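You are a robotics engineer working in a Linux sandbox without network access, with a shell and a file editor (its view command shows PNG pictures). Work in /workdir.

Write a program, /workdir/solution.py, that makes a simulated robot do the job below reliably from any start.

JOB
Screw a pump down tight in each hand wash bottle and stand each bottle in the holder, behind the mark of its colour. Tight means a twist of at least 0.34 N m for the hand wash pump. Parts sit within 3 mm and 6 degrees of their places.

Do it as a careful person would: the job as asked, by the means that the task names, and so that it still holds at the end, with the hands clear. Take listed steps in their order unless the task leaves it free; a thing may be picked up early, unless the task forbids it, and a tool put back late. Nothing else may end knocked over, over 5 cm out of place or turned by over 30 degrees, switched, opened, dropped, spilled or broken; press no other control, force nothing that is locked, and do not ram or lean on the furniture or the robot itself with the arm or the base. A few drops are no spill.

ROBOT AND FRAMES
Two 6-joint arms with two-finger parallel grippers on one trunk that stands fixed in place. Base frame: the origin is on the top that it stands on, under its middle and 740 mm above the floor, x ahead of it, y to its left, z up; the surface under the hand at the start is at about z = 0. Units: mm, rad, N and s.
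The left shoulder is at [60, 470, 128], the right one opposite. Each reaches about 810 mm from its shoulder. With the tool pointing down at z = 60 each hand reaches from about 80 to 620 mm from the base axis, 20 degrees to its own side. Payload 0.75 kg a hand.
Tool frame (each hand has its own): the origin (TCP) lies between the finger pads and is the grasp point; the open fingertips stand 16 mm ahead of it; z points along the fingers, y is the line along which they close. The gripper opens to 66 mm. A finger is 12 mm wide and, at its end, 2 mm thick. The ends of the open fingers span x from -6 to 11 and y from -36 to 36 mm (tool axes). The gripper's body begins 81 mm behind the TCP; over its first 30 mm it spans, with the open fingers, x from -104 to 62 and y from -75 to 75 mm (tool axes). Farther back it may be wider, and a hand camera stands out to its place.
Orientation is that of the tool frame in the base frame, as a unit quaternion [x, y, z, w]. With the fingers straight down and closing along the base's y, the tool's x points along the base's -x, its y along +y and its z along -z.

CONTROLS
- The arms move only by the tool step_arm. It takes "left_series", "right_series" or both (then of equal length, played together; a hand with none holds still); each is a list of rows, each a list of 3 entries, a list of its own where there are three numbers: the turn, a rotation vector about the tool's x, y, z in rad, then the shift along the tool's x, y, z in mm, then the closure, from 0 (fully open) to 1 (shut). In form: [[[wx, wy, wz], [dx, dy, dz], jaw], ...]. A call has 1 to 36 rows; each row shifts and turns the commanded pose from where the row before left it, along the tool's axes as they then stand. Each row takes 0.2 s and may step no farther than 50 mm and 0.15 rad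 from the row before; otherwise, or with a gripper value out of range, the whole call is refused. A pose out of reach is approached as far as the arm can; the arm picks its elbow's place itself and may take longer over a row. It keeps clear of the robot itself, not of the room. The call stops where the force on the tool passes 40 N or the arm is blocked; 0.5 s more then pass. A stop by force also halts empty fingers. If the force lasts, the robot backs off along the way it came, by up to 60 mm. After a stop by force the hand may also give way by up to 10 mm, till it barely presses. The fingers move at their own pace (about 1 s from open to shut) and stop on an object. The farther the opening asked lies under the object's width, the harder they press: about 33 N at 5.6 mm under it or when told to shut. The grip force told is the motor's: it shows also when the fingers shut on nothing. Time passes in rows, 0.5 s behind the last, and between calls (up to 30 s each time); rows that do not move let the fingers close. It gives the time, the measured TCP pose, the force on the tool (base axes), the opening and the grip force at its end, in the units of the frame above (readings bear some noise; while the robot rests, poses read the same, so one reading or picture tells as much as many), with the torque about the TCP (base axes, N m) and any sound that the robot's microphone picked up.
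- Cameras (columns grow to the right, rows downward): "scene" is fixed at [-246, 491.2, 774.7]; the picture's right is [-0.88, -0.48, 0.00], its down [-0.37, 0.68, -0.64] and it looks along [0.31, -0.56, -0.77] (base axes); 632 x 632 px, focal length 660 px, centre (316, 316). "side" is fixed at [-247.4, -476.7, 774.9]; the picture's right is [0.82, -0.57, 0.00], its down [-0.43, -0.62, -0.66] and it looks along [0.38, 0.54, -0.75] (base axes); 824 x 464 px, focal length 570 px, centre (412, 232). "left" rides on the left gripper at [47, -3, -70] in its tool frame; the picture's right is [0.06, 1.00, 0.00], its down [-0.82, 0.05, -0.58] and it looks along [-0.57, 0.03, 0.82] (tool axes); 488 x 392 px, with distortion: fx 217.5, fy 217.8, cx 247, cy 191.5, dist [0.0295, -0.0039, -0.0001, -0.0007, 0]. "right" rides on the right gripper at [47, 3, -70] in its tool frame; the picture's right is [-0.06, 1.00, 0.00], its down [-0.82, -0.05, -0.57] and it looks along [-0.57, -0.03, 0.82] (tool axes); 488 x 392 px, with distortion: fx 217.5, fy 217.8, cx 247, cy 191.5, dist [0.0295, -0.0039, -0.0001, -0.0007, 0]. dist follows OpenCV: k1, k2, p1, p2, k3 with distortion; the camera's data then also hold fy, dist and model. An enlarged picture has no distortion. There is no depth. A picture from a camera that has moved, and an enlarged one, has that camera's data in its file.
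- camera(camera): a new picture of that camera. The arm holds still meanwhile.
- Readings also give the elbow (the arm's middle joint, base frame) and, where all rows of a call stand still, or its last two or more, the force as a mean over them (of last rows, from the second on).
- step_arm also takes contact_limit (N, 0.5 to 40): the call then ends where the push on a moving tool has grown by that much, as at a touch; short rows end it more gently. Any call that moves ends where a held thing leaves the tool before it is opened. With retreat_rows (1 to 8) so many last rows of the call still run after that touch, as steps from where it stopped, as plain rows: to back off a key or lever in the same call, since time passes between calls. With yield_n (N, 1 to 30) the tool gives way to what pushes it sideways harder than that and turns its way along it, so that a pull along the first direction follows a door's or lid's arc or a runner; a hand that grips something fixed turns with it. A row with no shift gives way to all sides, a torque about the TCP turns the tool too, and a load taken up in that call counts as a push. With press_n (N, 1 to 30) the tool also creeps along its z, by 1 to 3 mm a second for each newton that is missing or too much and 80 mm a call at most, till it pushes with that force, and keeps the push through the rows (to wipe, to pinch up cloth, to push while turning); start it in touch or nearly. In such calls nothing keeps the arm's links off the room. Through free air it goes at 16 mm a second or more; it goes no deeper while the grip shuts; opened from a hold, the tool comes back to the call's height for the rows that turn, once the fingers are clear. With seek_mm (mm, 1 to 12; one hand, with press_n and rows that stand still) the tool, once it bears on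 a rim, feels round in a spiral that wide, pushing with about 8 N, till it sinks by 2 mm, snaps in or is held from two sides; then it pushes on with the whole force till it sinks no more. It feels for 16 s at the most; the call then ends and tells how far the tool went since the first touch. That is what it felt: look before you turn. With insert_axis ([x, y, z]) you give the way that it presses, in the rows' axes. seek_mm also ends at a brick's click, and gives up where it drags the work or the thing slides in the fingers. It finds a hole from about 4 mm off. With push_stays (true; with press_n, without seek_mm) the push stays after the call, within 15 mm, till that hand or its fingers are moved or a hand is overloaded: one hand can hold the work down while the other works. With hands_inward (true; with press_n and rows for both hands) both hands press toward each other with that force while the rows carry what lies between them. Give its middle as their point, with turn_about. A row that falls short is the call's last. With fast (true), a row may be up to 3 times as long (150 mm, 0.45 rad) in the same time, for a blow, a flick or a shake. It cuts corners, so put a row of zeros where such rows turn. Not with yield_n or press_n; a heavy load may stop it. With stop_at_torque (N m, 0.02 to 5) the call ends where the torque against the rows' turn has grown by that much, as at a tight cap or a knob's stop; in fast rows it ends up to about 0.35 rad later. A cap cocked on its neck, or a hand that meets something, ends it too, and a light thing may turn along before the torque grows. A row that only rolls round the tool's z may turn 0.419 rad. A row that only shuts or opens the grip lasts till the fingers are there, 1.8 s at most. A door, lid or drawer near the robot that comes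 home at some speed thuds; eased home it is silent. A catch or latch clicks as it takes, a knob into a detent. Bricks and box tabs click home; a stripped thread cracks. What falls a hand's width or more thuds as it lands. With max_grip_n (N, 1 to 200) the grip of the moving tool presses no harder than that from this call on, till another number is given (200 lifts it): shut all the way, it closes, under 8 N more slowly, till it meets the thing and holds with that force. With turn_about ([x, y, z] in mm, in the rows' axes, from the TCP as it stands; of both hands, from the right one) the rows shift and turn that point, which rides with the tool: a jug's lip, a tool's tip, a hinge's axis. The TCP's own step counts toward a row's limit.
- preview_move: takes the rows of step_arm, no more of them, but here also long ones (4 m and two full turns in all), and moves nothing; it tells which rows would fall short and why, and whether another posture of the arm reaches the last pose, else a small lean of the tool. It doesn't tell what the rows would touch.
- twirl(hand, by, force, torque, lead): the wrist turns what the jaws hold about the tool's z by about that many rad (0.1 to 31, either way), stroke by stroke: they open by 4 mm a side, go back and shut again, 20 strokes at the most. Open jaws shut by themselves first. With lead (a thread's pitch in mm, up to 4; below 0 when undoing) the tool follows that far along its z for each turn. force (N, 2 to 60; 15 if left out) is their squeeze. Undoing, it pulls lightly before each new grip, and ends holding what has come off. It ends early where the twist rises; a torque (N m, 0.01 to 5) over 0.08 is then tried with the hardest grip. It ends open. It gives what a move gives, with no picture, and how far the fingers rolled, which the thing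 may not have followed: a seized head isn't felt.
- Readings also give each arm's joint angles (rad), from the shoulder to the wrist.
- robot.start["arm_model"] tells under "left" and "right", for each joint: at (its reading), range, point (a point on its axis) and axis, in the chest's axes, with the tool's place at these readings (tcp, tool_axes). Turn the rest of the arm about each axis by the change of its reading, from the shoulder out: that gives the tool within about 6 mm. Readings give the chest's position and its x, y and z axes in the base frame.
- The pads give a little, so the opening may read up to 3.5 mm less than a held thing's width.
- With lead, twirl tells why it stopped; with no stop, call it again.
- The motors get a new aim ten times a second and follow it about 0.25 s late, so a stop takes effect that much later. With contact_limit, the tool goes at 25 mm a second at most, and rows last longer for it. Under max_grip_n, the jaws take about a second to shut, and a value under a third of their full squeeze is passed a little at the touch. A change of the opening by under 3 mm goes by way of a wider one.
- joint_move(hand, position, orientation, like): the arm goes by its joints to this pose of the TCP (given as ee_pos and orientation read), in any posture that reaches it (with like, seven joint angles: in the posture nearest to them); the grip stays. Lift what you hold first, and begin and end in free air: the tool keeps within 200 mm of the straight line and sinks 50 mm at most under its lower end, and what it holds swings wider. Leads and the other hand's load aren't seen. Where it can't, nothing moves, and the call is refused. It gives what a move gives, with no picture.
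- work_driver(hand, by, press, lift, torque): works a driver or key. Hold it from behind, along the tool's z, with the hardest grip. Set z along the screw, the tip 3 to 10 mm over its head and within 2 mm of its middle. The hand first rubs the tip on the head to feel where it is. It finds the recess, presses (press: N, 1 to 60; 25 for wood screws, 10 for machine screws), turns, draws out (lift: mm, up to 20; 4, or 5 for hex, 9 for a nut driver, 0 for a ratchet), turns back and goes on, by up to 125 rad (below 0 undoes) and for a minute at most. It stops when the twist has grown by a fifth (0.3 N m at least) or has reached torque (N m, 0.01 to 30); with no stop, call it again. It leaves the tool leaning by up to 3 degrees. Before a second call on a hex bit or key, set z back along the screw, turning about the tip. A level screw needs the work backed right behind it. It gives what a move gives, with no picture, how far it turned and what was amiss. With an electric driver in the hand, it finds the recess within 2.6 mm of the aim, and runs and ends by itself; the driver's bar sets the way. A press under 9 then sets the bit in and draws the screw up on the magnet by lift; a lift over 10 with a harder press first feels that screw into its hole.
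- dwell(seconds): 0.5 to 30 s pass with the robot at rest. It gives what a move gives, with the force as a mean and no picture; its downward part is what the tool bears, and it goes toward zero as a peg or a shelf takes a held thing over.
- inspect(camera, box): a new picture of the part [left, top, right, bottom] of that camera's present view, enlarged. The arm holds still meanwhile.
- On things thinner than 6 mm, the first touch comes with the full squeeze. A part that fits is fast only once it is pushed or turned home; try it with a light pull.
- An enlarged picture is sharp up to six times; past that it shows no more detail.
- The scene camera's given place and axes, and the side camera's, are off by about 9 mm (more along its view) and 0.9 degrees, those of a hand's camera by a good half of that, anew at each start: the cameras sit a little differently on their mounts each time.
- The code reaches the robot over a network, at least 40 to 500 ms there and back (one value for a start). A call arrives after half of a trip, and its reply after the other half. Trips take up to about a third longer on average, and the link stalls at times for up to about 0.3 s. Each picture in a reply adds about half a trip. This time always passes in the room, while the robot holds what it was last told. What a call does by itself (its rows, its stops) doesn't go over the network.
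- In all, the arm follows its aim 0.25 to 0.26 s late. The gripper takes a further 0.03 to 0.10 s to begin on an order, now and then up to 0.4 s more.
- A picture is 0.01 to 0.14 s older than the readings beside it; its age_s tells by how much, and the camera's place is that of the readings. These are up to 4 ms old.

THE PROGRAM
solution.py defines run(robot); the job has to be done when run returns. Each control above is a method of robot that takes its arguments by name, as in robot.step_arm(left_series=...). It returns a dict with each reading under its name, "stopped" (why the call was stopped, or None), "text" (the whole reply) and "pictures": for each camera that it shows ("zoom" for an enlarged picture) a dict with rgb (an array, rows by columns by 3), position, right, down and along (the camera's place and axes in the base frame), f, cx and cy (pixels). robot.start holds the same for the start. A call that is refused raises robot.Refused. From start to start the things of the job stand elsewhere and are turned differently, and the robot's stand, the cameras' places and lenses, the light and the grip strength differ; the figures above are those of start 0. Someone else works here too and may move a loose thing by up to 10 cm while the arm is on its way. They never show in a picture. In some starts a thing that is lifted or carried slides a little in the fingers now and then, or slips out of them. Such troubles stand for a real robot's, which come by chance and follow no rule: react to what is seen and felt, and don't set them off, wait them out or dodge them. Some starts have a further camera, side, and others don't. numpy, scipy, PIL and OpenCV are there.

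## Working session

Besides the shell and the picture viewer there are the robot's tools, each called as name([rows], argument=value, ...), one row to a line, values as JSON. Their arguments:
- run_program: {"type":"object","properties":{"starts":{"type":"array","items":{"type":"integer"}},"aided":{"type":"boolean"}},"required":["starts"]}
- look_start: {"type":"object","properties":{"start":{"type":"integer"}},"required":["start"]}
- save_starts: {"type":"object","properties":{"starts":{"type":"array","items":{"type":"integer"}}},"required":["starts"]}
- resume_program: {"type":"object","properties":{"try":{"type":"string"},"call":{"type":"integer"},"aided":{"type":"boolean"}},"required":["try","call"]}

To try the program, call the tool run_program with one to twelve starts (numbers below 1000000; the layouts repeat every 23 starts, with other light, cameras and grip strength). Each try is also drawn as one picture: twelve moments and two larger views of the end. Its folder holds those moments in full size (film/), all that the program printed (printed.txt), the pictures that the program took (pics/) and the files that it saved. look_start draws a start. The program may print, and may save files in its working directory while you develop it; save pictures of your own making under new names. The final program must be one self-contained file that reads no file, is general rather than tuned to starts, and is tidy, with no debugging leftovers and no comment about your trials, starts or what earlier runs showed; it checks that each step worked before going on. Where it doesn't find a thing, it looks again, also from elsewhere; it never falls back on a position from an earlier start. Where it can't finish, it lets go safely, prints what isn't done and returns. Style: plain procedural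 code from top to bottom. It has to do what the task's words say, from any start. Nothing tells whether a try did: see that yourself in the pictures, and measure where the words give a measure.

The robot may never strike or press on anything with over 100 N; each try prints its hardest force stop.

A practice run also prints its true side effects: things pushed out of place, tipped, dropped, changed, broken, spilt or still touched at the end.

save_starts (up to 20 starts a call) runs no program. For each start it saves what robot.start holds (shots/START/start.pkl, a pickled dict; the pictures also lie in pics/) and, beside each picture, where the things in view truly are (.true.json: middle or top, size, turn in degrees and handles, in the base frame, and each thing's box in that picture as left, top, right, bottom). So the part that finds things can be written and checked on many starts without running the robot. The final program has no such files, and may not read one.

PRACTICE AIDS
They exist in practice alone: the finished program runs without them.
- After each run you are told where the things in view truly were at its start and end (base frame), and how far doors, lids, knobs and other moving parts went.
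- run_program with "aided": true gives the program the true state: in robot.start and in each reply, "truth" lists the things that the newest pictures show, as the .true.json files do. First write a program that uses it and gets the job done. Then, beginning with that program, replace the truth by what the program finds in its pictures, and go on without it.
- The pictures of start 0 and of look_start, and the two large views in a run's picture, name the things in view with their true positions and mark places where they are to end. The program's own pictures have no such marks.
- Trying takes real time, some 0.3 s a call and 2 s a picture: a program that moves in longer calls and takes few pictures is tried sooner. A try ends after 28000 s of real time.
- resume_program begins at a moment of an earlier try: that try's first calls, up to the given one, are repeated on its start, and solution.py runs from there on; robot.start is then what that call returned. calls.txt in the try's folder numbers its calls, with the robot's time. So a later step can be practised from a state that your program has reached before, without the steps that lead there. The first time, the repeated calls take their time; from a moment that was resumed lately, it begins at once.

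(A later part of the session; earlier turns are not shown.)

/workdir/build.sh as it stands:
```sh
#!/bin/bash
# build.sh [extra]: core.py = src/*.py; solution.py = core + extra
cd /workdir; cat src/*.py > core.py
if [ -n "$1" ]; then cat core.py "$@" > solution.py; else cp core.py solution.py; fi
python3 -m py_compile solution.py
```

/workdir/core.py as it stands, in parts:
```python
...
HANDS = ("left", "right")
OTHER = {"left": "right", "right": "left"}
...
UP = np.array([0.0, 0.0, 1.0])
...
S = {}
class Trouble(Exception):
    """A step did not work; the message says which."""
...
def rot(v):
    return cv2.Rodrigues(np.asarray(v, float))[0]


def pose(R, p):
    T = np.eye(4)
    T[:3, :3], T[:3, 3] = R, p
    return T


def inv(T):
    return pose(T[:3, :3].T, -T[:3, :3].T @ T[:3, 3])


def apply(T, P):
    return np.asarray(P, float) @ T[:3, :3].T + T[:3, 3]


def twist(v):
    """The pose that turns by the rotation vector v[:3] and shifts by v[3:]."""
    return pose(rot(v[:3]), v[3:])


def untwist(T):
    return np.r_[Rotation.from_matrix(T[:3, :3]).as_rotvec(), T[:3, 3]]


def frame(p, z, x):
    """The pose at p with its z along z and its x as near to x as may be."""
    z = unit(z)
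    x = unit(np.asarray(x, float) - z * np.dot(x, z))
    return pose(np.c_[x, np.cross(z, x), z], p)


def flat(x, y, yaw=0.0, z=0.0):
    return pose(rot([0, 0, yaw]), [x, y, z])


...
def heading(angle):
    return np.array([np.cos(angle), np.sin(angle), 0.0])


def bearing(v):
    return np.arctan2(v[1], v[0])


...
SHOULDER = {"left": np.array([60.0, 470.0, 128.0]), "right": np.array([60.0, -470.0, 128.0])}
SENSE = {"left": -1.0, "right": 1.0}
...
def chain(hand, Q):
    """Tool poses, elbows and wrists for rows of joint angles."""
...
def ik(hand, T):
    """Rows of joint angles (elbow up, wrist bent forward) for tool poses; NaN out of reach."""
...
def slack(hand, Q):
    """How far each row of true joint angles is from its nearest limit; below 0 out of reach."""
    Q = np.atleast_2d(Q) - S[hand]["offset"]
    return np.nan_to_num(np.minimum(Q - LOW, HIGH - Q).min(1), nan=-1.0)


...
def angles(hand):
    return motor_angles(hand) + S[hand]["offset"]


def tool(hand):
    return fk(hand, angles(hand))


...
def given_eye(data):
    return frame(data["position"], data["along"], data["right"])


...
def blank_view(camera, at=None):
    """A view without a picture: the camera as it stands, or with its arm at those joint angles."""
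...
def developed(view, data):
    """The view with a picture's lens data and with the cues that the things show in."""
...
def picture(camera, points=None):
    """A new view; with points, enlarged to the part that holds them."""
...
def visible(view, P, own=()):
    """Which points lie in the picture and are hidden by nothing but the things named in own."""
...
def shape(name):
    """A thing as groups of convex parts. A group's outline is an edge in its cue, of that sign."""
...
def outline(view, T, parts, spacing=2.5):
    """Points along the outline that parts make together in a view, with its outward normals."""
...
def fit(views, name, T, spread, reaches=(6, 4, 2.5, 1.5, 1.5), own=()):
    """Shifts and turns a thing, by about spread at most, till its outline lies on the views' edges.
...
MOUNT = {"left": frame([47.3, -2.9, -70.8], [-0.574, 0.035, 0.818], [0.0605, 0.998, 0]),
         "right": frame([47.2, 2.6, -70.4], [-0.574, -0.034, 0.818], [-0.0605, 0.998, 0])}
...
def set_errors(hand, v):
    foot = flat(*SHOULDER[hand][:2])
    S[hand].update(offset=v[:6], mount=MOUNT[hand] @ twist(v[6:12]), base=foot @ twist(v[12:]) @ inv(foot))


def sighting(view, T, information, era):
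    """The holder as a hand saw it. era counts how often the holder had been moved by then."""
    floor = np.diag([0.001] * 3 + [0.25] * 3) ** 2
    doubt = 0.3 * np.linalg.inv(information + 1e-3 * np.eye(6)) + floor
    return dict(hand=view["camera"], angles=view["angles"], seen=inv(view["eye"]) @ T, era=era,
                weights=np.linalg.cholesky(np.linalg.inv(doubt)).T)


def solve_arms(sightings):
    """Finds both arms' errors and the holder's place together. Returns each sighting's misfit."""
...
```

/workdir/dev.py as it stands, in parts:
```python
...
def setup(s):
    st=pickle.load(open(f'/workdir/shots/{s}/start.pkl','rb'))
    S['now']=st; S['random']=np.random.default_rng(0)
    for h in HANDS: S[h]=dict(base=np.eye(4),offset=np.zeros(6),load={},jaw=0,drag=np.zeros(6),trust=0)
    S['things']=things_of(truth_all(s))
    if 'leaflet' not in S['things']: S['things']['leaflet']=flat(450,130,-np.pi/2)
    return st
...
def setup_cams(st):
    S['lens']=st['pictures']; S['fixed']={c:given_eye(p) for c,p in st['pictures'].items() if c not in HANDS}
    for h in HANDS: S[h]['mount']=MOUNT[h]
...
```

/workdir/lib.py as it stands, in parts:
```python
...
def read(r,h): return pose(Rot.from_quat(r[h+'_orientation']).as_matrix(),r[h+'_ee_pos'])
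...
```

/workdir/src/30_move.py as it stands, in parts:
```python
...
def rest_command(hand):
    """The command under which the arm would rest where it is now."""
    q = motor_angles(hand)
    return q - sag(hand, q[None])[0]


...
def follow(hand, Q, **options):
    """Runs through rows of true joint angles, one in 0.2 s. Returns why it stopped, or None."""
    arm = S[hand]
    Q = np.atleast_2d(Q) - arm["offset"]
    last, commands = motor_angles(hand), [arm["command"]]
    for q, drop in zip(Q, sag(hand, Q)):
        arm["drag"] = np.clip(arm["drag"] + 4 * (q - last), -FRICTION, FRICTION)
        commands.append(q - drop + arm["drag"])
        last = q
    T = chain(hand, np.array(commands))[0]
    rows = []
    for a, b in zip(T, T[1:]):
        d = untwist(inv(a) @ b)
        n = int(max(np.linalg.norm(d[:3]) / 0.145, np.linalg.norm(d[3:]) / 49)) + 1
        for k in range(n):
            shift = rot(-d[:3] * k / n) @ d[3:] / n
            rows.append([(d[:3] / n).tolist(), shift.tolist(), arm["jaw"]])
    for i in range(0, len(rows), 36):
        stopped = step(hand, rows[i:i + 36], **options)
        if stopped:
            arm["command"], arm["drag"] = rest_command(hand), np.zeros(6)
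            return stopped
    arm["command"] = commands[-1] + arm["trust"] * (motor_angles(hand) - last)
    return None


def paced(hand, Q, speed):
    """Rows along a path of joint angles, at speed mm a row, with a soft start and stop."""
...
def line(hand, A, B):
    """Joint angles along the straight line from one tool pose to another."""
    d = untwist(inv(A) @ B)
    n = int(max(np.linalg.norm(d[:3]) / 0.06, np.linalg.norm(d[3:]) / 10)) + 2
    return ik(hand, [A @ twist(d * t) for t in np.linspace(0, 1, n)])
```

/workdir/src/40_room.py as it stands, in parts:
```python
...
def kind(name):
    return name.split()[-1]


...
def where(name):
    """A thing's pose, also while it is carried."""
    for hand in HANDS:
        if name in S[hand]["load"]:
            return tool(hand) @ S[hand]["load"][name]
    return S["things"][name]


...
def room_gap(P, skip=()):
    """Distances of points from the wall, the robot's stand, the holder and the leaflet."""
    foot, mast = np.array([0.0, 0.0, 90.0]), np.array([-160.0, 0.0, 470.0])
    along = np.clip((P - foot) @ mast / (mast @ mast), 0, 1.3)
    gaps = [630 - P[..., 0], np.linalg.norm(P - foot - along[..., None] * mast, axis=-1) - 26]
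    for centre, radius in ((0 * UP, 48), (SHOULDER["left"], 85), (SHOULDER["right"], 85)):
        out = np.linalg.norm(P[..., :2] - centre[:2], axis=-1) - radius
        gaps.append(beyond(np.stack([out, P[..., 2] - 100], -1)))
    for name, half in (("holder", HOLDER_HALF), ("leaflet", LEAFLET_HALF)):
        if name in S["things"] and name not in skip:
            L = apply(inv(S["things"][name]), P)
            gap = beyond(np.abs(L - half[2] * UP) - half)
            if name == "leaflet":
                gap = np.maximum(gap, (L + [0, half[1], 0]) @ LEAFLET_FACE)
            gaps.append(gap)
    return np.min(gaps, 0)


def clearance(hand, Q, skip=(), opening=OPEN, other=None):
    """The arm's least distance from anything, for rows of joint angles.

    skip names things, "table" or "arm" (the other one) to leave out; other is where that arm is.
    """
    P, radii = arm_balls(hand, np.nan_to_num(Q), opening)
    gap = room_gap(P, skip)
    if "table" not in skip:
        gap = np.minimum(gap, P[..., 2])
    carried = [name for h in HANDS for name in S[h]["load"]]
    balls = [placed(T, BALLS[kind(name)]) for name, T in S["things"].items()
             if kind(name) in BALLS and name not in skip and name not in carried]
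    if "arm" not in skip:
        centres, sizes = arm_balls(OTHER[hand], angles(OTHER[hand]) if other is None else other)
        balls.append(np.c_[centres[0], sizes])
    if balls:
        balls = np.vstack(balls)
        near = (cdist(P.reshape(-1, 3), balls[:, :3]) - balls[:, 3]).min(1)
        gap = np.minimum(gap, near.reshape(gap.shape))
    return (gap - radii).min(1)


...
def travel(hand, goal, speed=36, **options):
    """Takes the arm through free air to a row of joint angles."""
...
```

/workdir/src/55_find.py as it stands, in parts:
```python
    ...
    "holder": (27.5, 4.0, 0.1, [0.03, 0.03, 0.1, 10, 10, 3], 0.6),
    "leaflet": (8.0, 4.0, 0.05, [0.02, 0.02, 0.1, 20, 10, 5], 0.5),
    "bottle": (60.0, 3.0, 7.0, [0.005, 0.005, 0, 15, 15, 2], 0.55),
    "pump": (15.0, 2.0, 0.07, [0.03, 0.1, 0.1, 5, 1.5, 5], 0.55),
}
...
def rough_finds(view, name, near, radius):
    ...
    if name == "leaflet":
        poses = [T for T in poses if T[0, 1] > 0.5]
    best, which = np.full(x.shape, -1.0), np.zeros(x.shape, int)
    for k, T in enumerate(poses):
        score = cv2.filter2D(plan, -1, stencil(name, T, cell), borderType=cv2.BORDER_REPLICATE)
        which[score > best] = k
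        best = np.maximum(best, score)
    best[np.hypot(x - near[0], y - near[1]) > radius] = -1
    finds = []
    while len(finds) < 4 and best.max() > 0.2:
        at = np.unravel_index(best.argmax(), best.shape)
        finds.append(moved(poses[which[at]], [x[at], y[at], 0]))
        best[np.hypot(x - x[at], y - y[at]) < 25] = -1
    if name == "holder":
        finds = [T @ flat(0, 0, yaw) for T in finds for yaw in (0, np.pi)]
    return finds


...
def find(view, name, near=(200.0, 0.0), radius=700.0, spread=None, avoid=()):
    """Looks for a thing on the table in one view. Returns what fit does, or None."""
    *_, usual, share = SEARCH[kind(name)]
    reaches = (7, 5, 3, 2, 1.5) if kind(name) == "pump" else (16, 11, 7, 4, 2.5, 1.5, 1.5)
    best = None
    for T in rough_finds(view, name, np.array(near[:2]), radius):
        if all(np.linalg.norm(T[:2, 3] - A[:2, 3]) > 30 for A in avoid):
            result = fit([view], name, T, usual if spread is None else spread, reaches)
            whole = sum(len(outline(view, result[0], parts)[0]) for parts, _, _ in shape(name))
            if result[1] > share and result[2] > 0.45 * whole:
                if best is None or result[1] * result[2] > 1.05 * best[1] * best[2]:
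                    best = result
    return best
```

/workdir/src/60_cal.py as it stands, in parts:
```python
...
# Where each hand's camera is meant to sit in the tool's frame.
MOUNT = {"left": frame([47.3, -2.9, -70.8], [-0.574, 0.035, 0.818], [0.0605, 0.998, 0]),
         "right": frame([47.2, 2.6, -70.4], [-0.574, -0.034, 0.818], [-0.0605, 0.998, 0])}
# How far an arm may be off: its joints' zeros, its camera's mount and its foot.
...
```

View /workdir/v/a.png

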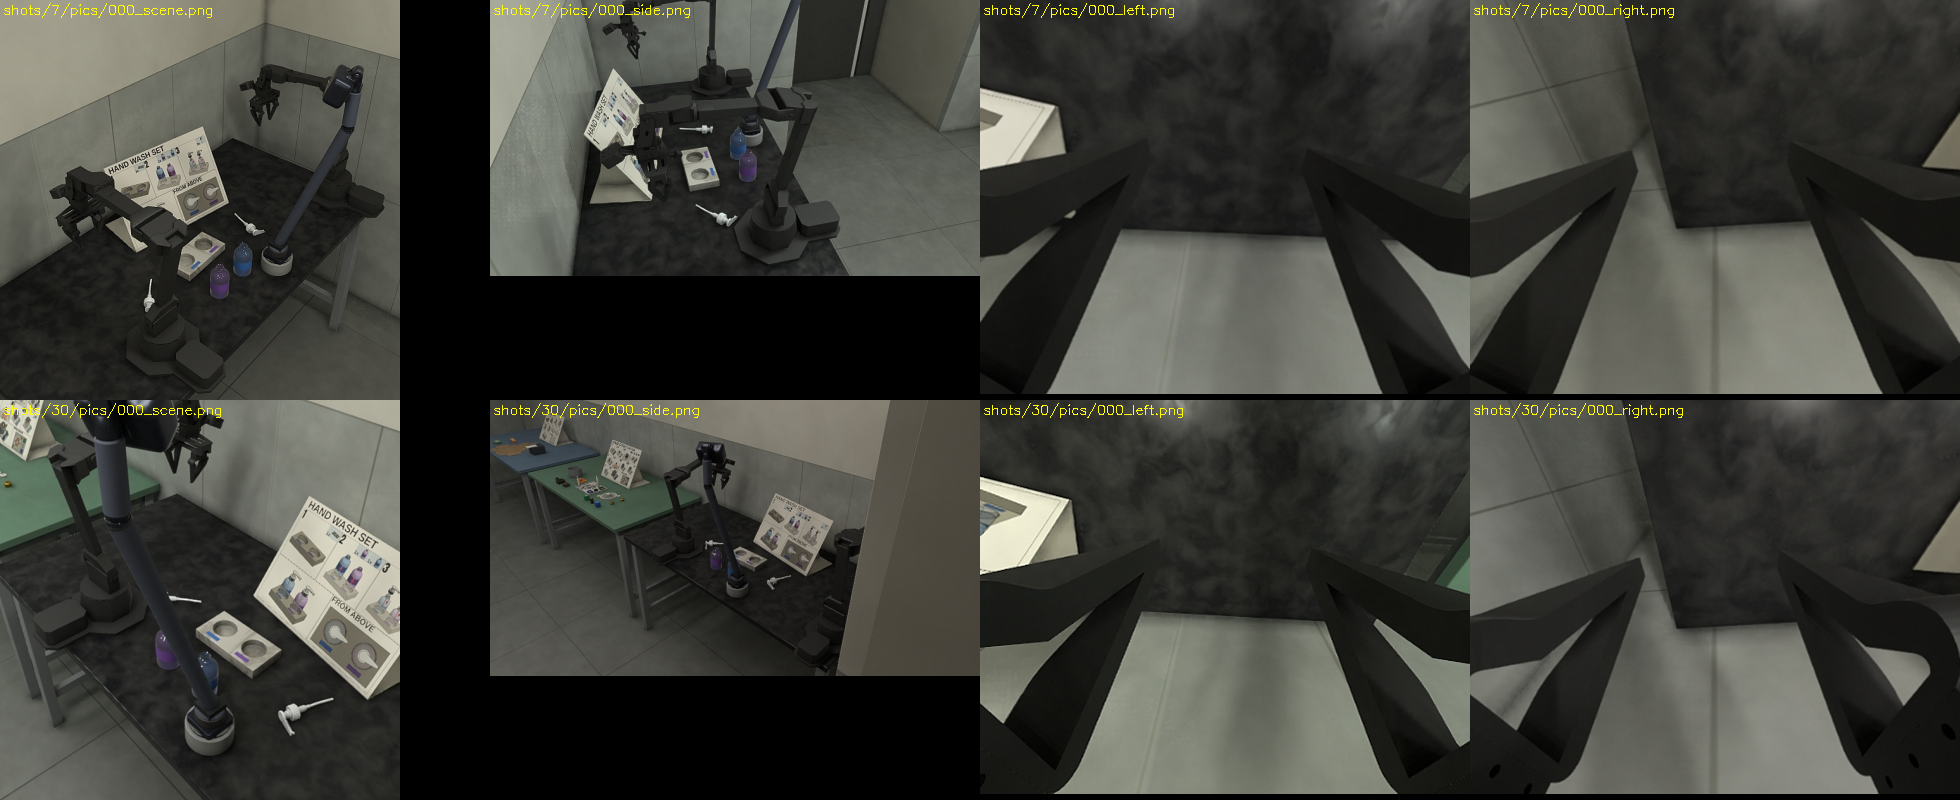

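```bash
cd /workdir && python3 - <<'E'
p='/workdir/src/55_find.py'; s=open(p).read()
s=s.replace('"pump": (15.0, 2.0, 0.07,','"pump": (15.0, 3.0, 0.1,').replace('"leaflet": (8.0, 4.0, 0.05, [0.02, 0.02, 0.1, 20, 10, 5], 0.5)','"leaflet": (8.0, 4.0, 0.05, [0.02, 0.02, 0.1, 20, 10, 5], 0.7)')
s=s.replace('''    finds = []
    while len(finds) < 4 and best.max() > 0.2:''','''    finds, least = [], max(0.2, 0.55 * best.max())
    while len(finds) < 4 and best.max() > least:''')
s=s.replace('''                    best = result
''','''                    best = result
                if name != "holder" and result[1] > 0.8:
                    break
''')
open(p,'w').write(s)
p='/workdir/src/40_room.py'; s=open(p).read()
s=s.replace("gaps = [630 - P[..., 0], np.linalg","gaps = [630 - P[..., 0], 600 - np.abs(P[..., 1]),\n            np.linalg")
s=s.replace("gap = np.minimum(gap, P[..., 2])",'gap = np.minimum(gap, P[..., 2] - S["floor"])')
open(p,'w').write(s)
p='/workdir/dev.py'; s=open(p).read()
s=s.replace("S['now']=st;","S['now']=st; S['floor']=0;")
open(p,'w').write(s)
E
cat > src/65_look.py <<'E'
# ---------------------------------------------------------------- looking with the hands

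THINGS = ("leaflet", "holder", "blue bottle", "purple bottle", "first pump", "second pump")


def near_hand(point):
    return "left" if point[1] > 0 else "right"


def park(hand):
    """Takes a hand high up to its own side, its camera toward the middle of the table."""
    side = -SENSE[hand]
    goal = ik(hand, frame([210, side * 380, 340], [0, -side * 0.2, -1], [0, side, 0]))[0]
    if np.abs(angles(hand) - goal).max() > 0.05:
        travel(hand, goal)


def viewpoints(hand, target, distances, slopes, margin, count=500):
    """Rows of joint angles from which the hand's camera has the target above its fingers."""
    random, poses = S["random"], []
    for _ in range(count):
        slope, roll = random.uniform(*slopes), random.uniform(-np.pi, np.pi)
        back = np.cos(slope) * heading(random.uniform(-np.pi, np.pi)) + np.sin(slope) * UP
        aim = frame(target + random.uniform(*distances) * back, -back, heading(roll))
        poses.append(aim @ pose(rot([-random.uniform(0.25, 0.45), random.uniform(-0.2, 0.2), 0]), 0))
    Q = ik(hand, np.array(poses) @ inv(S[hand]["mount"]))
    Q = Q[slack(hand, Q) > 0.08]
    return Q[clearance(hand, Q) > margin] if len(Q) else Q


def share_in_view(view, name, T):
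    X = np.vstack([outline(view, T, parts, 8)[0] for parts, _, _ in shape(name)])
    return visible(view, apply(T, X), [name]).mean()


def twins(name):
    """Where the other pump is, lest it be taken for this one."""
    return [where(other) for other in S["things"] if other != name and kind(other) == kind(name) == "pump"]


def glance(cameras):
    """Notes roughly where the things are that are still missing."""
    for camera in cameras:
        if all(name in S["things"] for name in THINGS):
            return
        view = picture(camera)
        for name in THINGS:
            found = None if name in S["things"] else find(view, name, avoid=twins(name))
            if found:
                S["things"][name] = found[0]


def sweep(names):
    """Looks for things, from ever new places, till each is roughly found."""
    glance(S["fixed"])
    for attempt in range(14):
        missing = [name for name in names if name not in S["things"]]
        if not missing:
            return
        hand = HANDS[attempt % 2]
        if attempt >= 2:
            park(OTHER[hand])
            target = np.array([S["random"].uniform(30, 330), -SENSE[hand] * S["random"].uniform(0, 330), 0])
            Q = viewpoints(hand, target, (400, 480), (1.0, 1.57), 60)
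            Q = Q[chain(hand, Q)[0][:, 2, 3] > 320] if len(Q) else Q
            if len(Q):
                travel(hand, Q[np.abs(Q - angles(hand)).sum(1).argmin()])
        glance([hand])
    missing = [name for name in names if name not in S["things"]]
    if missing:
        raise Trouble("not found: " + ", ".join(missing))


def calibrate():
    """Shows the holder to both hands in many postures, and learns from that how the arms are off."""
    sightings, good, era = [], {hand: [] for hand in HANDS}, 0
    for turn in range(10):
        hand = HANDS[turn % 2]
        if min(len(seen) for seen in good.values()) >= 9:
            return
        park(OTHER[hand])
        holder = S["things"]["holder"]
        distances, margin = ((260, 360), 60) if len(good[hand]) < 3 else ((190, 320), 35)
        Q = viewpoints(hand, holder[:3, 3], distances, (0.75, 1.57), margin, 900)[:80]
        Q = [q for q in Q if share_in_view(blank_view(hand, q), "holder", holder) > 0.9]
        chosen = []
        while len(chosen) < min(5, len(Q)):
            chosen.append(Q[cdist(Q, good[hand] + chosen + [angles(hand)]).min(1).argmax()])
        while chosen:
            travel(hand, chosen.pop(cdist(chosen, [angles(hand)]).argmin()), margin=margin)
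            view, holder = picture(hand), S["things"]["holder"]
            found = find(view, "holder", holder[:2, 3], 170, [0.1] * 3 + [30] * 3)
            if not found:
                continue
            if np.linalg.norm(found[0][:2, 3] - holder[:2, 3]) > (70, 40, 25, 15, 10)[min(len(good[hand]), 4)]:
                era += 1
            sightings.append(sighting(view, found[0], found[3], era))
            misfit = solve_arms(sightings)
            good = {h: [s["angles"] for s, m in zip(sightings, misfit) if s["hand"] == h and m < 3] for h in HANDS}
            print(hand, era, round(found[1], 2), (found[0][:3, 3] - holder[:3, 3]).round(1), misfit.round(1))
    raise Trouble("the arms could not be measured against the holder")


def begin(robot):
    """Sets up the state, and draws both hands up and back from the things."""
    S.update(robot=robot, now=robot.start, lens=robot.start["pictures"], things={}, floor=120.0,
             random=np.random.default_rng(0))
    S["fixed"] = {camera: given_eye(data) for camera, data in S["lens"].items() if camera not in HANDS}
    for hand in HANDS:
        S[hand] = dict(jaw=0.0, drag=np.zeros(6), load={})
        set_errors(hand, np.zeros(18))
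        S[hand]["command"] = rest_command(hand)
    for hand in HANDS:
        T = tool(hand)
        goal = SHOULDER[hand] + 270 * heading(bearing(T[:3, 3] - SHOULDER[hand])) + 212 * UP
        follow(hand, paced(hand, line(hand, T, pose(T[:3, :3], goal)), 36))
    for hand in HANDS:
        park(hand)


E
sed -i 's/ + arm\["trust"\] \* (motor_angles(hand) - last)//' src/30_move.py
cat > x_dev.py <<'E'
import pickle,sys,time
sys.path.insert(0,'/workdir')
np.set_printoptions(precision=2,suppress=True,linewidth=170)
def save_state(name='state.pkl'):
    pickle.dump({k:v for k,v in S.items() if k!='robot'},open(name,'wb'))
def load_state(robot,path):
    S.update(pickle.load(open(path,'rb'))); S['robot']=robot; S['now']=robot.start
E
cat > x1.py <<'E'
def run(robot):
    t=time.time(); begin(robot); sweep(['holder','leaflet'])
    print({k:v[:3,3] for k,v in S['things'].items()},time.time()-t)
    calibrate()
    for h in HANDS: park(h); print(h,S[h]['offset']*1e3,untwist(inv(MOUNT[h])@S[h]['mount'])*[57,57,57,1,1,1])
    print(S['things']['holder'][:3,3],S['now']['time_s'],time.time()-t)
    save_state()
E
./build.sh x_dev.py x1.py; python3 - <<'E'
import sys; sys.path.insert(0,'/workdir')
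from dev import *
st=setup(3); setup_cams(st)
for h in HANDS:
    side=-SENSE[h]; q=ik(h, frame([210, side * 380, 340], [0, -side * 0.2, -1], [0, side, 0]))[0]; print(q,slack(h,q),clearance(h,q))
    t=time.time(); print(len(viewpoints(h,S['things']['holder'][:3,3],(260,360),(.75,1.57),60,900)),time.time()-t)
E
```

```text
[ 0.33 -0.58  1.72  0.2   1.93 -1.17] [0.22] [43.22]
299 0.39885830879211426
[ 0.33 -0.58  1.72  0.2   1.93 -1.17] [0.22] [43.22]
154 0.3083071708679199
```

run_program(starts=[8,7,3])

```text
start 8: the program ran to its end; ended at 219 s after 52 calls; force stops 0; side effects: none; picture: runs/011_start8/film.png
truly, at the start (base frame, mm): bottle holder middle [184.0, -58.0, 14.0], turned -87.0 degrees; hand wash bottle middle [65.0, -139.0, 56.0], turned -70.0 degrees; hand wash bottle middle [105.0, 128.0, 56.0], turned -34.0 degrees; hand wash pump middle [166.0, 248.0, 11.0], turned -105.0 degrees; hand wash pump middle [126.0, -275.0, 11.0], turned -90.0 degrees; hand wash leaflet middle [386.0, -48.0, 133.0], turned -100.0 degrees
truly, at the end (base frame, mm): bottle holder middle [184.0, -58.0, 14.0], turned -87.0 degrees; hand wash bottle middle [65.0, -139.0, 56.0], turned -70.0 degrees; hand wash bottle middle [105.0, 128.0, 56.0], turned -34.0 degrees; hand wash pump middle [166.0, 248.0, 11.0], turned -105.0 degrees; hand wash pump middle [126.0, -275.0, 11.0], turned -90.0 degrees; hand wash leaflet middle [386.0, -48.0, 133.0], turned -100.0 degrees
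{'holder': array([193.27, -62.63,   9.52]), 'blue bottle': array([  74.18, -142.13,    4.2 ]), 'purple bottle': array([116.48, 129.12,   3.73]), 'first pump': array([150.28, 281.05,  15.74]), 'leaflet': array([383.23, -59.63, -15.  ]), 'second pump': array([120.79, 269.67,  17.03])} 40.51102328300476
left 0 0.97 [-10.9  12.2  -3.5] [0.]
left 0 0.96 [ 0.6 -1.4 -1. ] [0.4 0.1]
left 0 1.0 [ 6.  -6.3  1.7] [0.3 0.6 0.6]
left 0 0.99 [-0.1  1.8  0.7] [0.5 0.8 0.8 1.7]
left 0 1.0 [ 0.7  0.1 -0.1] [0.6 0.8 0.8 1.8 1.2]
right 0 1.0 [ 3.4 -6.5 -7.4] [0.6 0.8 0.7 1.8 1.3 0.1]
right 0 1.0 [-3.7  4.3 -0. ] [0.6 0.8 0.7 1.8 1.3 0.3 0.2]
right 0 1.0 [-0.3 -1.  -0.5] [0.6 0.8 0.8 1.8 1.2 0.4 0.7 0.3]
right 0 1.0 [-1.4  2.5  0.1] [0.6 0.8 0.7 1.8 1.3 2.  0.8 0.5 0.4]
right 0 1.0 [-0.9  0.8  0.7] [0.6 0.8 0.7 1.8 1.3 2.3 0.8 0.6 0.5 1.1]
left 0 0.99 [-1.8 -0.7 -0.9] [0.3 1.2 0.7 2.  1.5 2.3 0.9 0.6 0.5 1.1 0.9]
left 0 1.0 [-0.2 -1.   0.7] [0.3 1.1 1.1 2.  1.5 2.3 0.9 0.6 0.5 1.1 1.2 0.6]
left 0 1.0 [-0.7  0.3  1. ] [0.4 1.  1.2 1.8 1.7 2.3 0.9 0.6 0.5 1.1 1.3 0.7 1.2]
left 0 1.0 [-0.  -0.1  0.1] [0.5 1.  1.1 1.7 1.7 2.3 0.9 0.6 0.5 1.1 1.4 0.7 1.2 0.9]
left 0 1.0 [0.2 0.1 0.1] [0.5 0.9 1.1 1.7 1.7 2.3 0.9 0.6 0.5 1.1 1.4 0.8 1.2 0.9 0.4]
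right 0 1.0 [-0.3 -1.4 -0.8] [0.5 0.9 1.1 1.7 1.7 0.8 2.2 0.6 0.6 1.  1.4 0.8 1.2 0.9 0.4 0.3]
right 0 1.0 [-0.2  0.3  0. ] [0.5 0.9 1.1 1.7 1.7 0.9 2.3 0.7 0.6 0.9 1.4 0.8 1.2 0.9 0.4 0.3 0.6]
right 0 0.98 [-0.5  0.1  0.8] [0.5 0.9 1.1 1.7 1.7 0.9 2.4 0.7 0.8 0.8 1.4 0.8 1.2 0.9 0.4 0.3 0.6 0.6]
right 0 1.0 [0.4 0.6 0.2] [0.5 0.9 1.1 1.7 1.7 1.  2.3 0.8 0.9 0.7 1.4 0.8 1.2 0.9 0.4 0.4 0.5 0.7 0.8]
right 0 0.98 [ 0.1  0.3 -0.4] [0.5 0.9 1.1 1.7 1.7 1.  2.3 0.8 0.8 0.8 1.4 0.8 1.2 0.9 0.4 0.4 0.5 0.8 0.9 1. ]
left [  0.24   6.88   2.56   9.68 -15.42  15.75] [ 0.03 -0.1  -0.15  4.33 -2.5   5.29]
right [-8.13  3.66  1.3  16.    7.14 45.35] [-0.63 -0.29 -0.06 -2.69  1.6   2.23]
[184.03 -58.4    9.48] 219.1 383.28850197792053

start 7: the program ran to its end; ended at 226 s after 52 calls; force stops 0; side effects: none; picture: runs/011_start7/film.png
truly, at the start (base frame, mm): bottle holder middle [220.0, 145.0, 14.0], turned -88.0 degrees; hand wash bottle middle [68.0, 93.0, 56.0], turned 51.0 degrees; hand wash bottle middle [65.0, 215.0, 56.0], turned 43.0 degrees; hand wash pump middle [206.0, 359.0, 11.0], turned -137.0 degrees; hand wash pump middle [193.0, -104.0, 11.0], turned -107.0 degrees
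truly, at the end (base frame, mm): bottle holder middle [220.0, 145.0, 14.0], turned -88.0 degrees; hand wash bottle middle [68.0, 93.0, 56.0], turned 51.0 degrees; hand wash bottle middle [65.0, 215.0, 56.0], turned 43.0 degrees; hand wash pump middle [206.0, 359.0, 11.0], turned -137.0 degrees; hand wash pump middle [193.0, -104.0, 11.0], turned -107.0 degrees
{'blue bottle': array([ 50.71, 117.19,  -3.85]), 'purple bottle': array([ 47.38, 235.95,  -4.09]), 'first pump': array([139.69, -47.93,  16.05]), 'second pump': array([168.7 , 414.27,  15.6 ]), 'leaflet': array([447.88, -21.68,  -0.66]), 'holder': array([217.07, 109.76,   6.68])} 40.221723318099976
left 0 0.93 [-5.5 30.6 -7.3] [0.]
left 0 0.97 [ 2.3 -1.   1.5] [0.2 0.1]
left 0 1.0 [ 1.9 -2.2  1.7] [0.7 0.6 0.3]
left 0 1.0 [0.5 0.  0.7] [0.6 0.8 0.4 0.3]
left 0 0.99 [ 0.6 -0.8  1.6] [0.6 0.9 0.6 0.5 1.5]
right 0 1.0 [ 3.5 -0.2  1.4] [0.7 1.1 0.6 0.7 1.9 1.6]
right 0 1.0 [-8.5  0.7 -4.5] [0.6 0.9 0.6 0.6 1.5 0.3 0.5]
right 0 0.94 [-7.9  5.5  2.4] [0.6 0.9 0.6 0.6 1.5 0.2 0.3 0.3]
right 0 1.0 [ 0.3  0.2 -0.1] [0.6 0.9 0.6 0.6 1.5 0.2 0.4 0.4 0.6]
right 0 0.95 [-3.7  1.4  0.6] [0.6 0.9 0.6 0.5 1.5 0.3 0.5 0.6 0.9 0.9]
left 0 0.98 [-1.1 -0.2  0.3] [0.5 1.1 0.7 0.5 1.7 0.3 0.5 0.6 0.9 0.9 0.8]
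left 0 1.0 [-0.3 -0.1  0.1] [0.5 1.1 0.8 0.6 1.7 0.3 0.5 0.6 0.9 0.9 0.9 0.6]
left 0 1.0 [ 0.1 -0.4 -0.1] [0.6 1.1 0.8 0.6 1.8 0.3 0.5 0.6 0.9 0.9 0.8 0.6 0.4]
left 0 0.99 [ 0.3 -0.8 -0.3] [0.7 1.2 0.8 0.5 1.9 0.3 0.5 0.6 0.9 0.9 0.7 0.8 0.3 1.7]
left 0 0.96 [-0.2 -0.   0.4] [0.7 1.2 0.7 0.6 1.8 0.3 0.5 0.6 0.9 0.9 0.8 0.8 0.4 1.8 0.7]
right 0 1.0 [ 0.7 -0.3 -0.1] [0.7 1.2 0.7 0.6 1.8 0.4 0.7 0.6 0.8 1.  0.8 0.8 0.4 1.8 0.7 0.8]
right 0 0.97 [ 1.8  0.7 -1. ] [0.7 1.2 0.7 0.6 1.8 0.6 1.2 0.3 0.7 2.8 0.8 0.7 0.4 1.8 0.7 0.6 2.2]
right 0 0.99 [-0.3 -0.4 -0.4] [0.7 1.2 0.7 0.6 1.8 0.6 1.1 0.6 0.9 1.4 0.8 0.8 0.4 1.8 0.7 0.6 2.7 0.6]
right 0 1.0 [ 0.4 -0.4 -0.3] [0.7 1.2 0.7 0.6 1.8 0.6 1.  0.4 0.9 1.9 0.8 0.7 0.4 1.8 0.7 0.6 2.5 0.7 0.6]
right 0 0.96 [ 0.1  0.9 -0.3] [0.7 1.2 0.7 0.6 1.8 0.7 1.1 0.4 1.  2.1 0.8 0.7 0.4 1.8 0.7 0.6 2.2 0.8 0.8 1.2]
left [  2.04   5.35  -3.97 -20.28  20.58  31.08] [-0.18  0.16  0.03 -0.01  1.87  2.96]
right [-4.27 14.    4.57 12.03 -0.1   8.9 ] [-0.21 -0.17 -0.12  3.35  1.05  1.41]
[218.23 144.93   6.07] 225.8 390.01782155036926

start 3: the program ran to its end; ended at 216 s after 50 calls; force stops 0; side effects: none; picture: runs/011_start3/film.png
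truly, at the start (base frame, mm): bottle holder middle [206.0, 40.0, 14.0], turned -84.0 degrees; hand wash bottle middle [193.0, -127.0, 56.0], turned -25.0 degrees; hand wash bottle middle [-3.0, 130.0, 56.0], turned -90.0 degrees; hand wash pump middle [204.0, 215.0, 11.0], turned -80.0 degrees; hand wash pump middle [175.0, -272.0, 11.0], turned -62.0 degrees; hand wash leaflet middle [421.0, -9.0, 133.0], turned -88.0 degrees
truly, at the end (base frame, mm): bottle holder middle [206.0, 40.0, 14.0], turned -84.0 degrees; hand wash bottle middle [193.0, -127.0, 56.0], turned -25.0 degrees; hand wash bottle middle [-3.0, 130.0, 56.0], turned -90.0 degrees; hand wash pump middle [204.0, 215.0, 11.0], turned -80.0 degrees; hand wash pump middle [175.0, -272.0, 11.0], turned -62.0 degrees
{'leaflet': array([428.36,  -2.88, -13.76]), 'holder': array([201.13,  55.35,  -1.07]), 'blue bottle': array([ 190.3 , -110.48,   -2.35]), 'purple bottle': array([ -6.94, 143.24,  -0.06]), 'first pump': array([ 134.76, -259.97,   16.74]), 'second pump': array([160.88, 235.66,  17.32])} 27.893110275268555
left 0 1.0 [ 12. -17.  -0.] [0.1]
left 0 0.97 [ 1.1 -3.3  3.1] [0.4 0.6]
left 0 0.95 [-3.8 -3.1 -0.2] [0.4 0.6 0.4]
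left 0 1.0 [-1.5 -0.9  1.8] [0.4 0.7 0.4 0.4]
left 0 1.0 [ 0.2 -0.4 -0.2] [0.7 0.5 0.3 0.6 0.6]
right 0 1.0 [ 4.3  2.3 -2.9] [0.7 0.5 0.3 0.6 0.6 0.1]
right 0 1.0 [5.6 1.5 0.6] [0.7 0.6 0.3 0.6 0.6 0.6 0.2]
right 0 1.0 [ 1.8 -1.  -0.3] [0.7 0.6 0.3 0.6 0.6 0.5 0.5 0.4]
right 0 1.0 [1.9 0.4 1.9] [0.7 0.6 0.3 0.6 0.6 0.9 0.5 0.5 0.5]
right 0 1.0 [-0.6 -0.  -0.1] [0.7 0.6 0.3 0.6 0.6 1.1 0.3 0.6 0.4 0.8]
left 0 1.0 [ 0.4  0.3 -0.5] [0.9 0.4 0.4 0.9 0.7 1.1 0.3 0.6 0.4 0.8 0.5]
left 0 1.0 [-0.9  0.4  0.3] [0.9 0.4 0.5 1.2 0.7 1.1 0.3 0.6 0.4 0.8 0.6 1.6]
left 0 1.0 [-0.3  0.   0.3] [1.  0.6 0.6 1.5 0.7 1.1 0.3 0.6 0.4 0.8 0.9 1.4 1.2]
left 0 0.97 [ 0.3 -0.1  0.4] [1.1 0.6 0.6 1.8 0.7 1.1 0.3 0.6 0.4 0.8 0.8 1.4 1.1 1. ]
left 0 1.0 [ 0.4 -0.3  0.4] [1.1 0.7 0.6 2.  0.8 1.1 0.3 0.6 0.4 0.8 0.7 1.3 1.1 0.9 0.7]
right 0 0.99 [-0.3  1.6  0.9] [1.1 0.7 0.6 2.  0.8 2.  0.4 0.8 0.9 0.7 0.7 1.3 1.1 0.9 0.7 1. ]
right 0 1.0 [ 0.7  1.  -0.1] [1.1 0.7 0.6 2.  0.8 2.6 0.5 1.3 0.9 0.8 0.7 1.3 1.1 0.9 0.7 0.6 1.4]
right 0 1.0 [ 0.1  0.1 -0. ] [1.1 0.7 0.6 2.  0.8 2.9 0.7 1.  0.9 0.6 0.7 1.3 1.1 0.9 0.7 0.6 1.4 1. ]
right 0 0.99 [ 0.3  0.8 -0.2] [1.1 0.7 0.6 2.  0.8 3.  0.9 1.  1.  0.6 0.7 1.3 1.1 0.9 0.7 0.7 1.3 0.9 1.5]
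right 0 1.0 [-0.  -0.3  0.3] [1.1 0.7 0.6 2.  0.8 3.  0.8 1.1 1.  0.6 0.7 1.3 1.1 0.9 0.7 0.7 1.3 0.9 1.5 0.4]
left [-6.22 -3.55 -2.28 32.28  6.93  9.92] [-0.39 -0.2  -0.17  0.15 -2.57 -3.92]
right [-0.64 -3.21  8.71  3.79 -6.06 20.26] [-0.17  0.32  0.31 -2.59 -1.03 -4.99]
[203.97  39.35  -1.26] 216.1 366.0139973163605
```

```bash
cd /workdir && cat > t.py <<'E'
from dev import *
D={h:[] for h in HANDS}
for st in (10,17,1,8):
    s,data=pickle.load(open(f'runs/009_start{st}/cal.pkl','rb'))
    setup(st); setup_cams(s)
    for h in HANDS:
        E=[]
        for d in data:
            if d['h']!=h: continue
            S['now']=d['r']; E.append(untwist(inv(tool(h)@MOUNT[h])@given_eye(d['p']))*([1e3]*3+[1]*3))
        print(st,h,np.mean(E,0),np.std(E,0),np.abs(E-np.mean(E,0)).max(0)); D[h]+=E
np.set_printoptions(precision=4)
for h in HANDS:
    M=MOUNT[h]@twist(np.mean(D[h],0)/([1e3]*3+[1]*3)); print(h,M[:3,3],M[:3,2],M[:3,0])
E
python3 t.py; cat runs/011_start8/calls.txt | head -30
```

```text
10 left [-0.25 -0.3  -0.4   0.09 -0.07  0.12] [1.07 1.09 0.94 0.22 0.2  0.24] [2.16 3.03 3.06 0.63 0.46 0.51]
10 right [-0.23 -1.04  0.32  0.32 -0.14  0.11] [1.05 0.81 1.08 0.34 0.36 0.25] [2.94 1.55 2.54 0.65 0.69 0.56]
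17 left [-0.7  -0.19 -0.13 -0.16 -0.02  0.06] [0.65 0.73 0.69 0.43 0.35 0.34] [1.34 2.46 1.64 0.75 0.76 0.61]
17 right [-0.38 -0.7  -0.25  0.23 -0.12 -0.28] [0.73 0.56 0.84 0.42 0.33 0.22] [1.56 1.49 1.92 0.83 0.8  0.44]
1 left [-0.55 -0.64  0.1   0.01 -0.09  0.15] [0.65 0.77 0.78 0.34 0.22 0.19] [1.66 1.58 1.78 0.66 0.64 0.43]
1 right [-0.3  -1.12  0.19  0.23 -0.11  0.91] [0.62 0.74 0.86 0.28 0.23 0.19] [1.18 1.72 2.32 0.52 0.5  0.41]
8 left [-0.34 -1.05  0.93  0.1  -0.1   0.14] [1.3  1.2  1.36 0.24 0.17 0.18] [4.11 2.61 3.49 0.5  0.35 0.4 ]
8 right [-0.26 -1.83  1.26  0.44 -0.28  0.06] [0.53 0.82 0.68 0.3  0.32 0.26] [1.04 1.75 1.29 0.73 0.66 0.54]
left [ 47.2911  -2.8893 -70.6643] [-0.5745  0.0345  0.8178] [0.0602 0.9982 0.0002]
right [ 47.1986   2.9059 -70.1455] [-0.5742 -0.0352  0.8179] [-0.061   0.9981  0.0001]
1 3.0 s step_arm
2 5.3 s step_arm
3 9.9 s step_arm
4 14.1 s step_arm
5 14.3 s camera
6 20.5 s camera
7 29.0 s step_arm
8 29.3 s camera
9 36.0 s step_arm
10 36.2 s camera
11 42.5 s step_arm
12 42.8 s camera
13 49.8 s step_arm
14 50.1 s camera
15 61.9 s step_arm
16 64.7 s step_arm
17 64.9 s camera
18 73.8 s step_arm
19 79.5 s step_arm
20 79.8 s camera
21 87.1 s step_arm
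22 87.3 s camera
23 94.7 s step_arm
24 94.9 s camera
25 102.1 s step_arm
26 102.3 s camera
27 113.2 s step_arm
28 115.8 s step_arm
29 116.0 s camera
30 125.9 s step_arm
```

```bash
cd /workdir && python3 - <<'E'
p='/workdir/src/60_cal.py'; s=open(p).read()
s=s.replace("frame([47.3, -2.9, -70.8], [-0.574, 0.035, 0.818], [0.0605, 0.998, 0])","frame([47.25, -2.9, -70.5], [-0.5744, 0.035, 0.8178], [0.0606, 0.9982, 0])")
s=s.replace("frame([47.2, 2.6, -70.4], [-0.574, -0.034, 0.818], [-0.0605, 0.998, 0])","frame([47.25, 2.9, -70.5], [-0.5744, -0.035, 0.8178], [-0.0606, 0.9982, 0])")
open(p,'w').write(s)
E
./build.sh; cat > t.py <<'E'
from dev import *
for st in (10,17,1,8):
    s,data=pickle.load(open(f'runs/009_start{st}/cal.pkl','rb'))
    setup(st); setup_cams(s); sg=[]; alt=[]
    for d in data:
        S['now']=d['r']; h=d['h']; v=developed(blank_view(h),d['p'])
        H=flat(*d['H']['centre'][:2],np.radians(d['H']['yaw']))
        T,sh,n,A=fit([v],'holder',H,[.1]*3+[30]*3,(20,14,9,6,4,2.5,1.5,1.5))
        if sh>0.6:
            sg.append(sighting(v,T,A,0)); alt.append((v['angles'],ik(h,given_eye(d['p'])@inv(MOUNT[h]))[0],ik(h,pose(Rotation.from_quat(d['r'][h+'_orientation']).as_matrix(),d['r'][h+'_ee_pos']))[0]))
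    alt=np.array(alt); print(np.abs(alt[:,0]-alt[:,1]).max(0)*1e3)
    for w in ((1,0,0),(0,1,0),(0,0,1),(.5,.5,0)):
        for x,a in zip(sg,alt): x['angles']=np.array(w)@a
        r=solve_arms(sg); print(st,w,np.median(r).round(2),r.mean().round(2))
E
python3 t.py
```

```text
[2.81 3.24 5.83 3.17 3.49 4.61]
10 (1, 0, 0) 0.7 0.79
10 (0, 1, 0) 0.7 0.72
10 (0, 0, 1) 0.77 0.83
10 (0.5, 0.5, 0) 0.65 0.7
[2.3  3.79 6.7  2.74 2.66 3.88]
17 (1, 0, 0) 0.74 0.76
17 (0, 1, 0) 0.61 0.7
17 (0, 0, 1) 0.79 0.83
17 (0.5, 0.5, 0) 0.63 0.68
[ 2.15  6.51 14.66  2.27  7.83  3.36]
1 (1, 0, 0) 0.78 0.82
1 (0, 1, 0) 0.73 0.77
1 (0, 0, 1) 0.75 0.81
1 (0.5, 0.5, 0) 0.69 0.75
[ 6.74  5.7  10.06  5.19  6.71  5.7 ]
8 (1, 0, 0) 0.72 0.8
8 (0, 1, 0) 0.74 0.71
8 (0, 0, 1) 0.75 0.83
8 (0.5, 0.5, 0) 0.67 0.7
```

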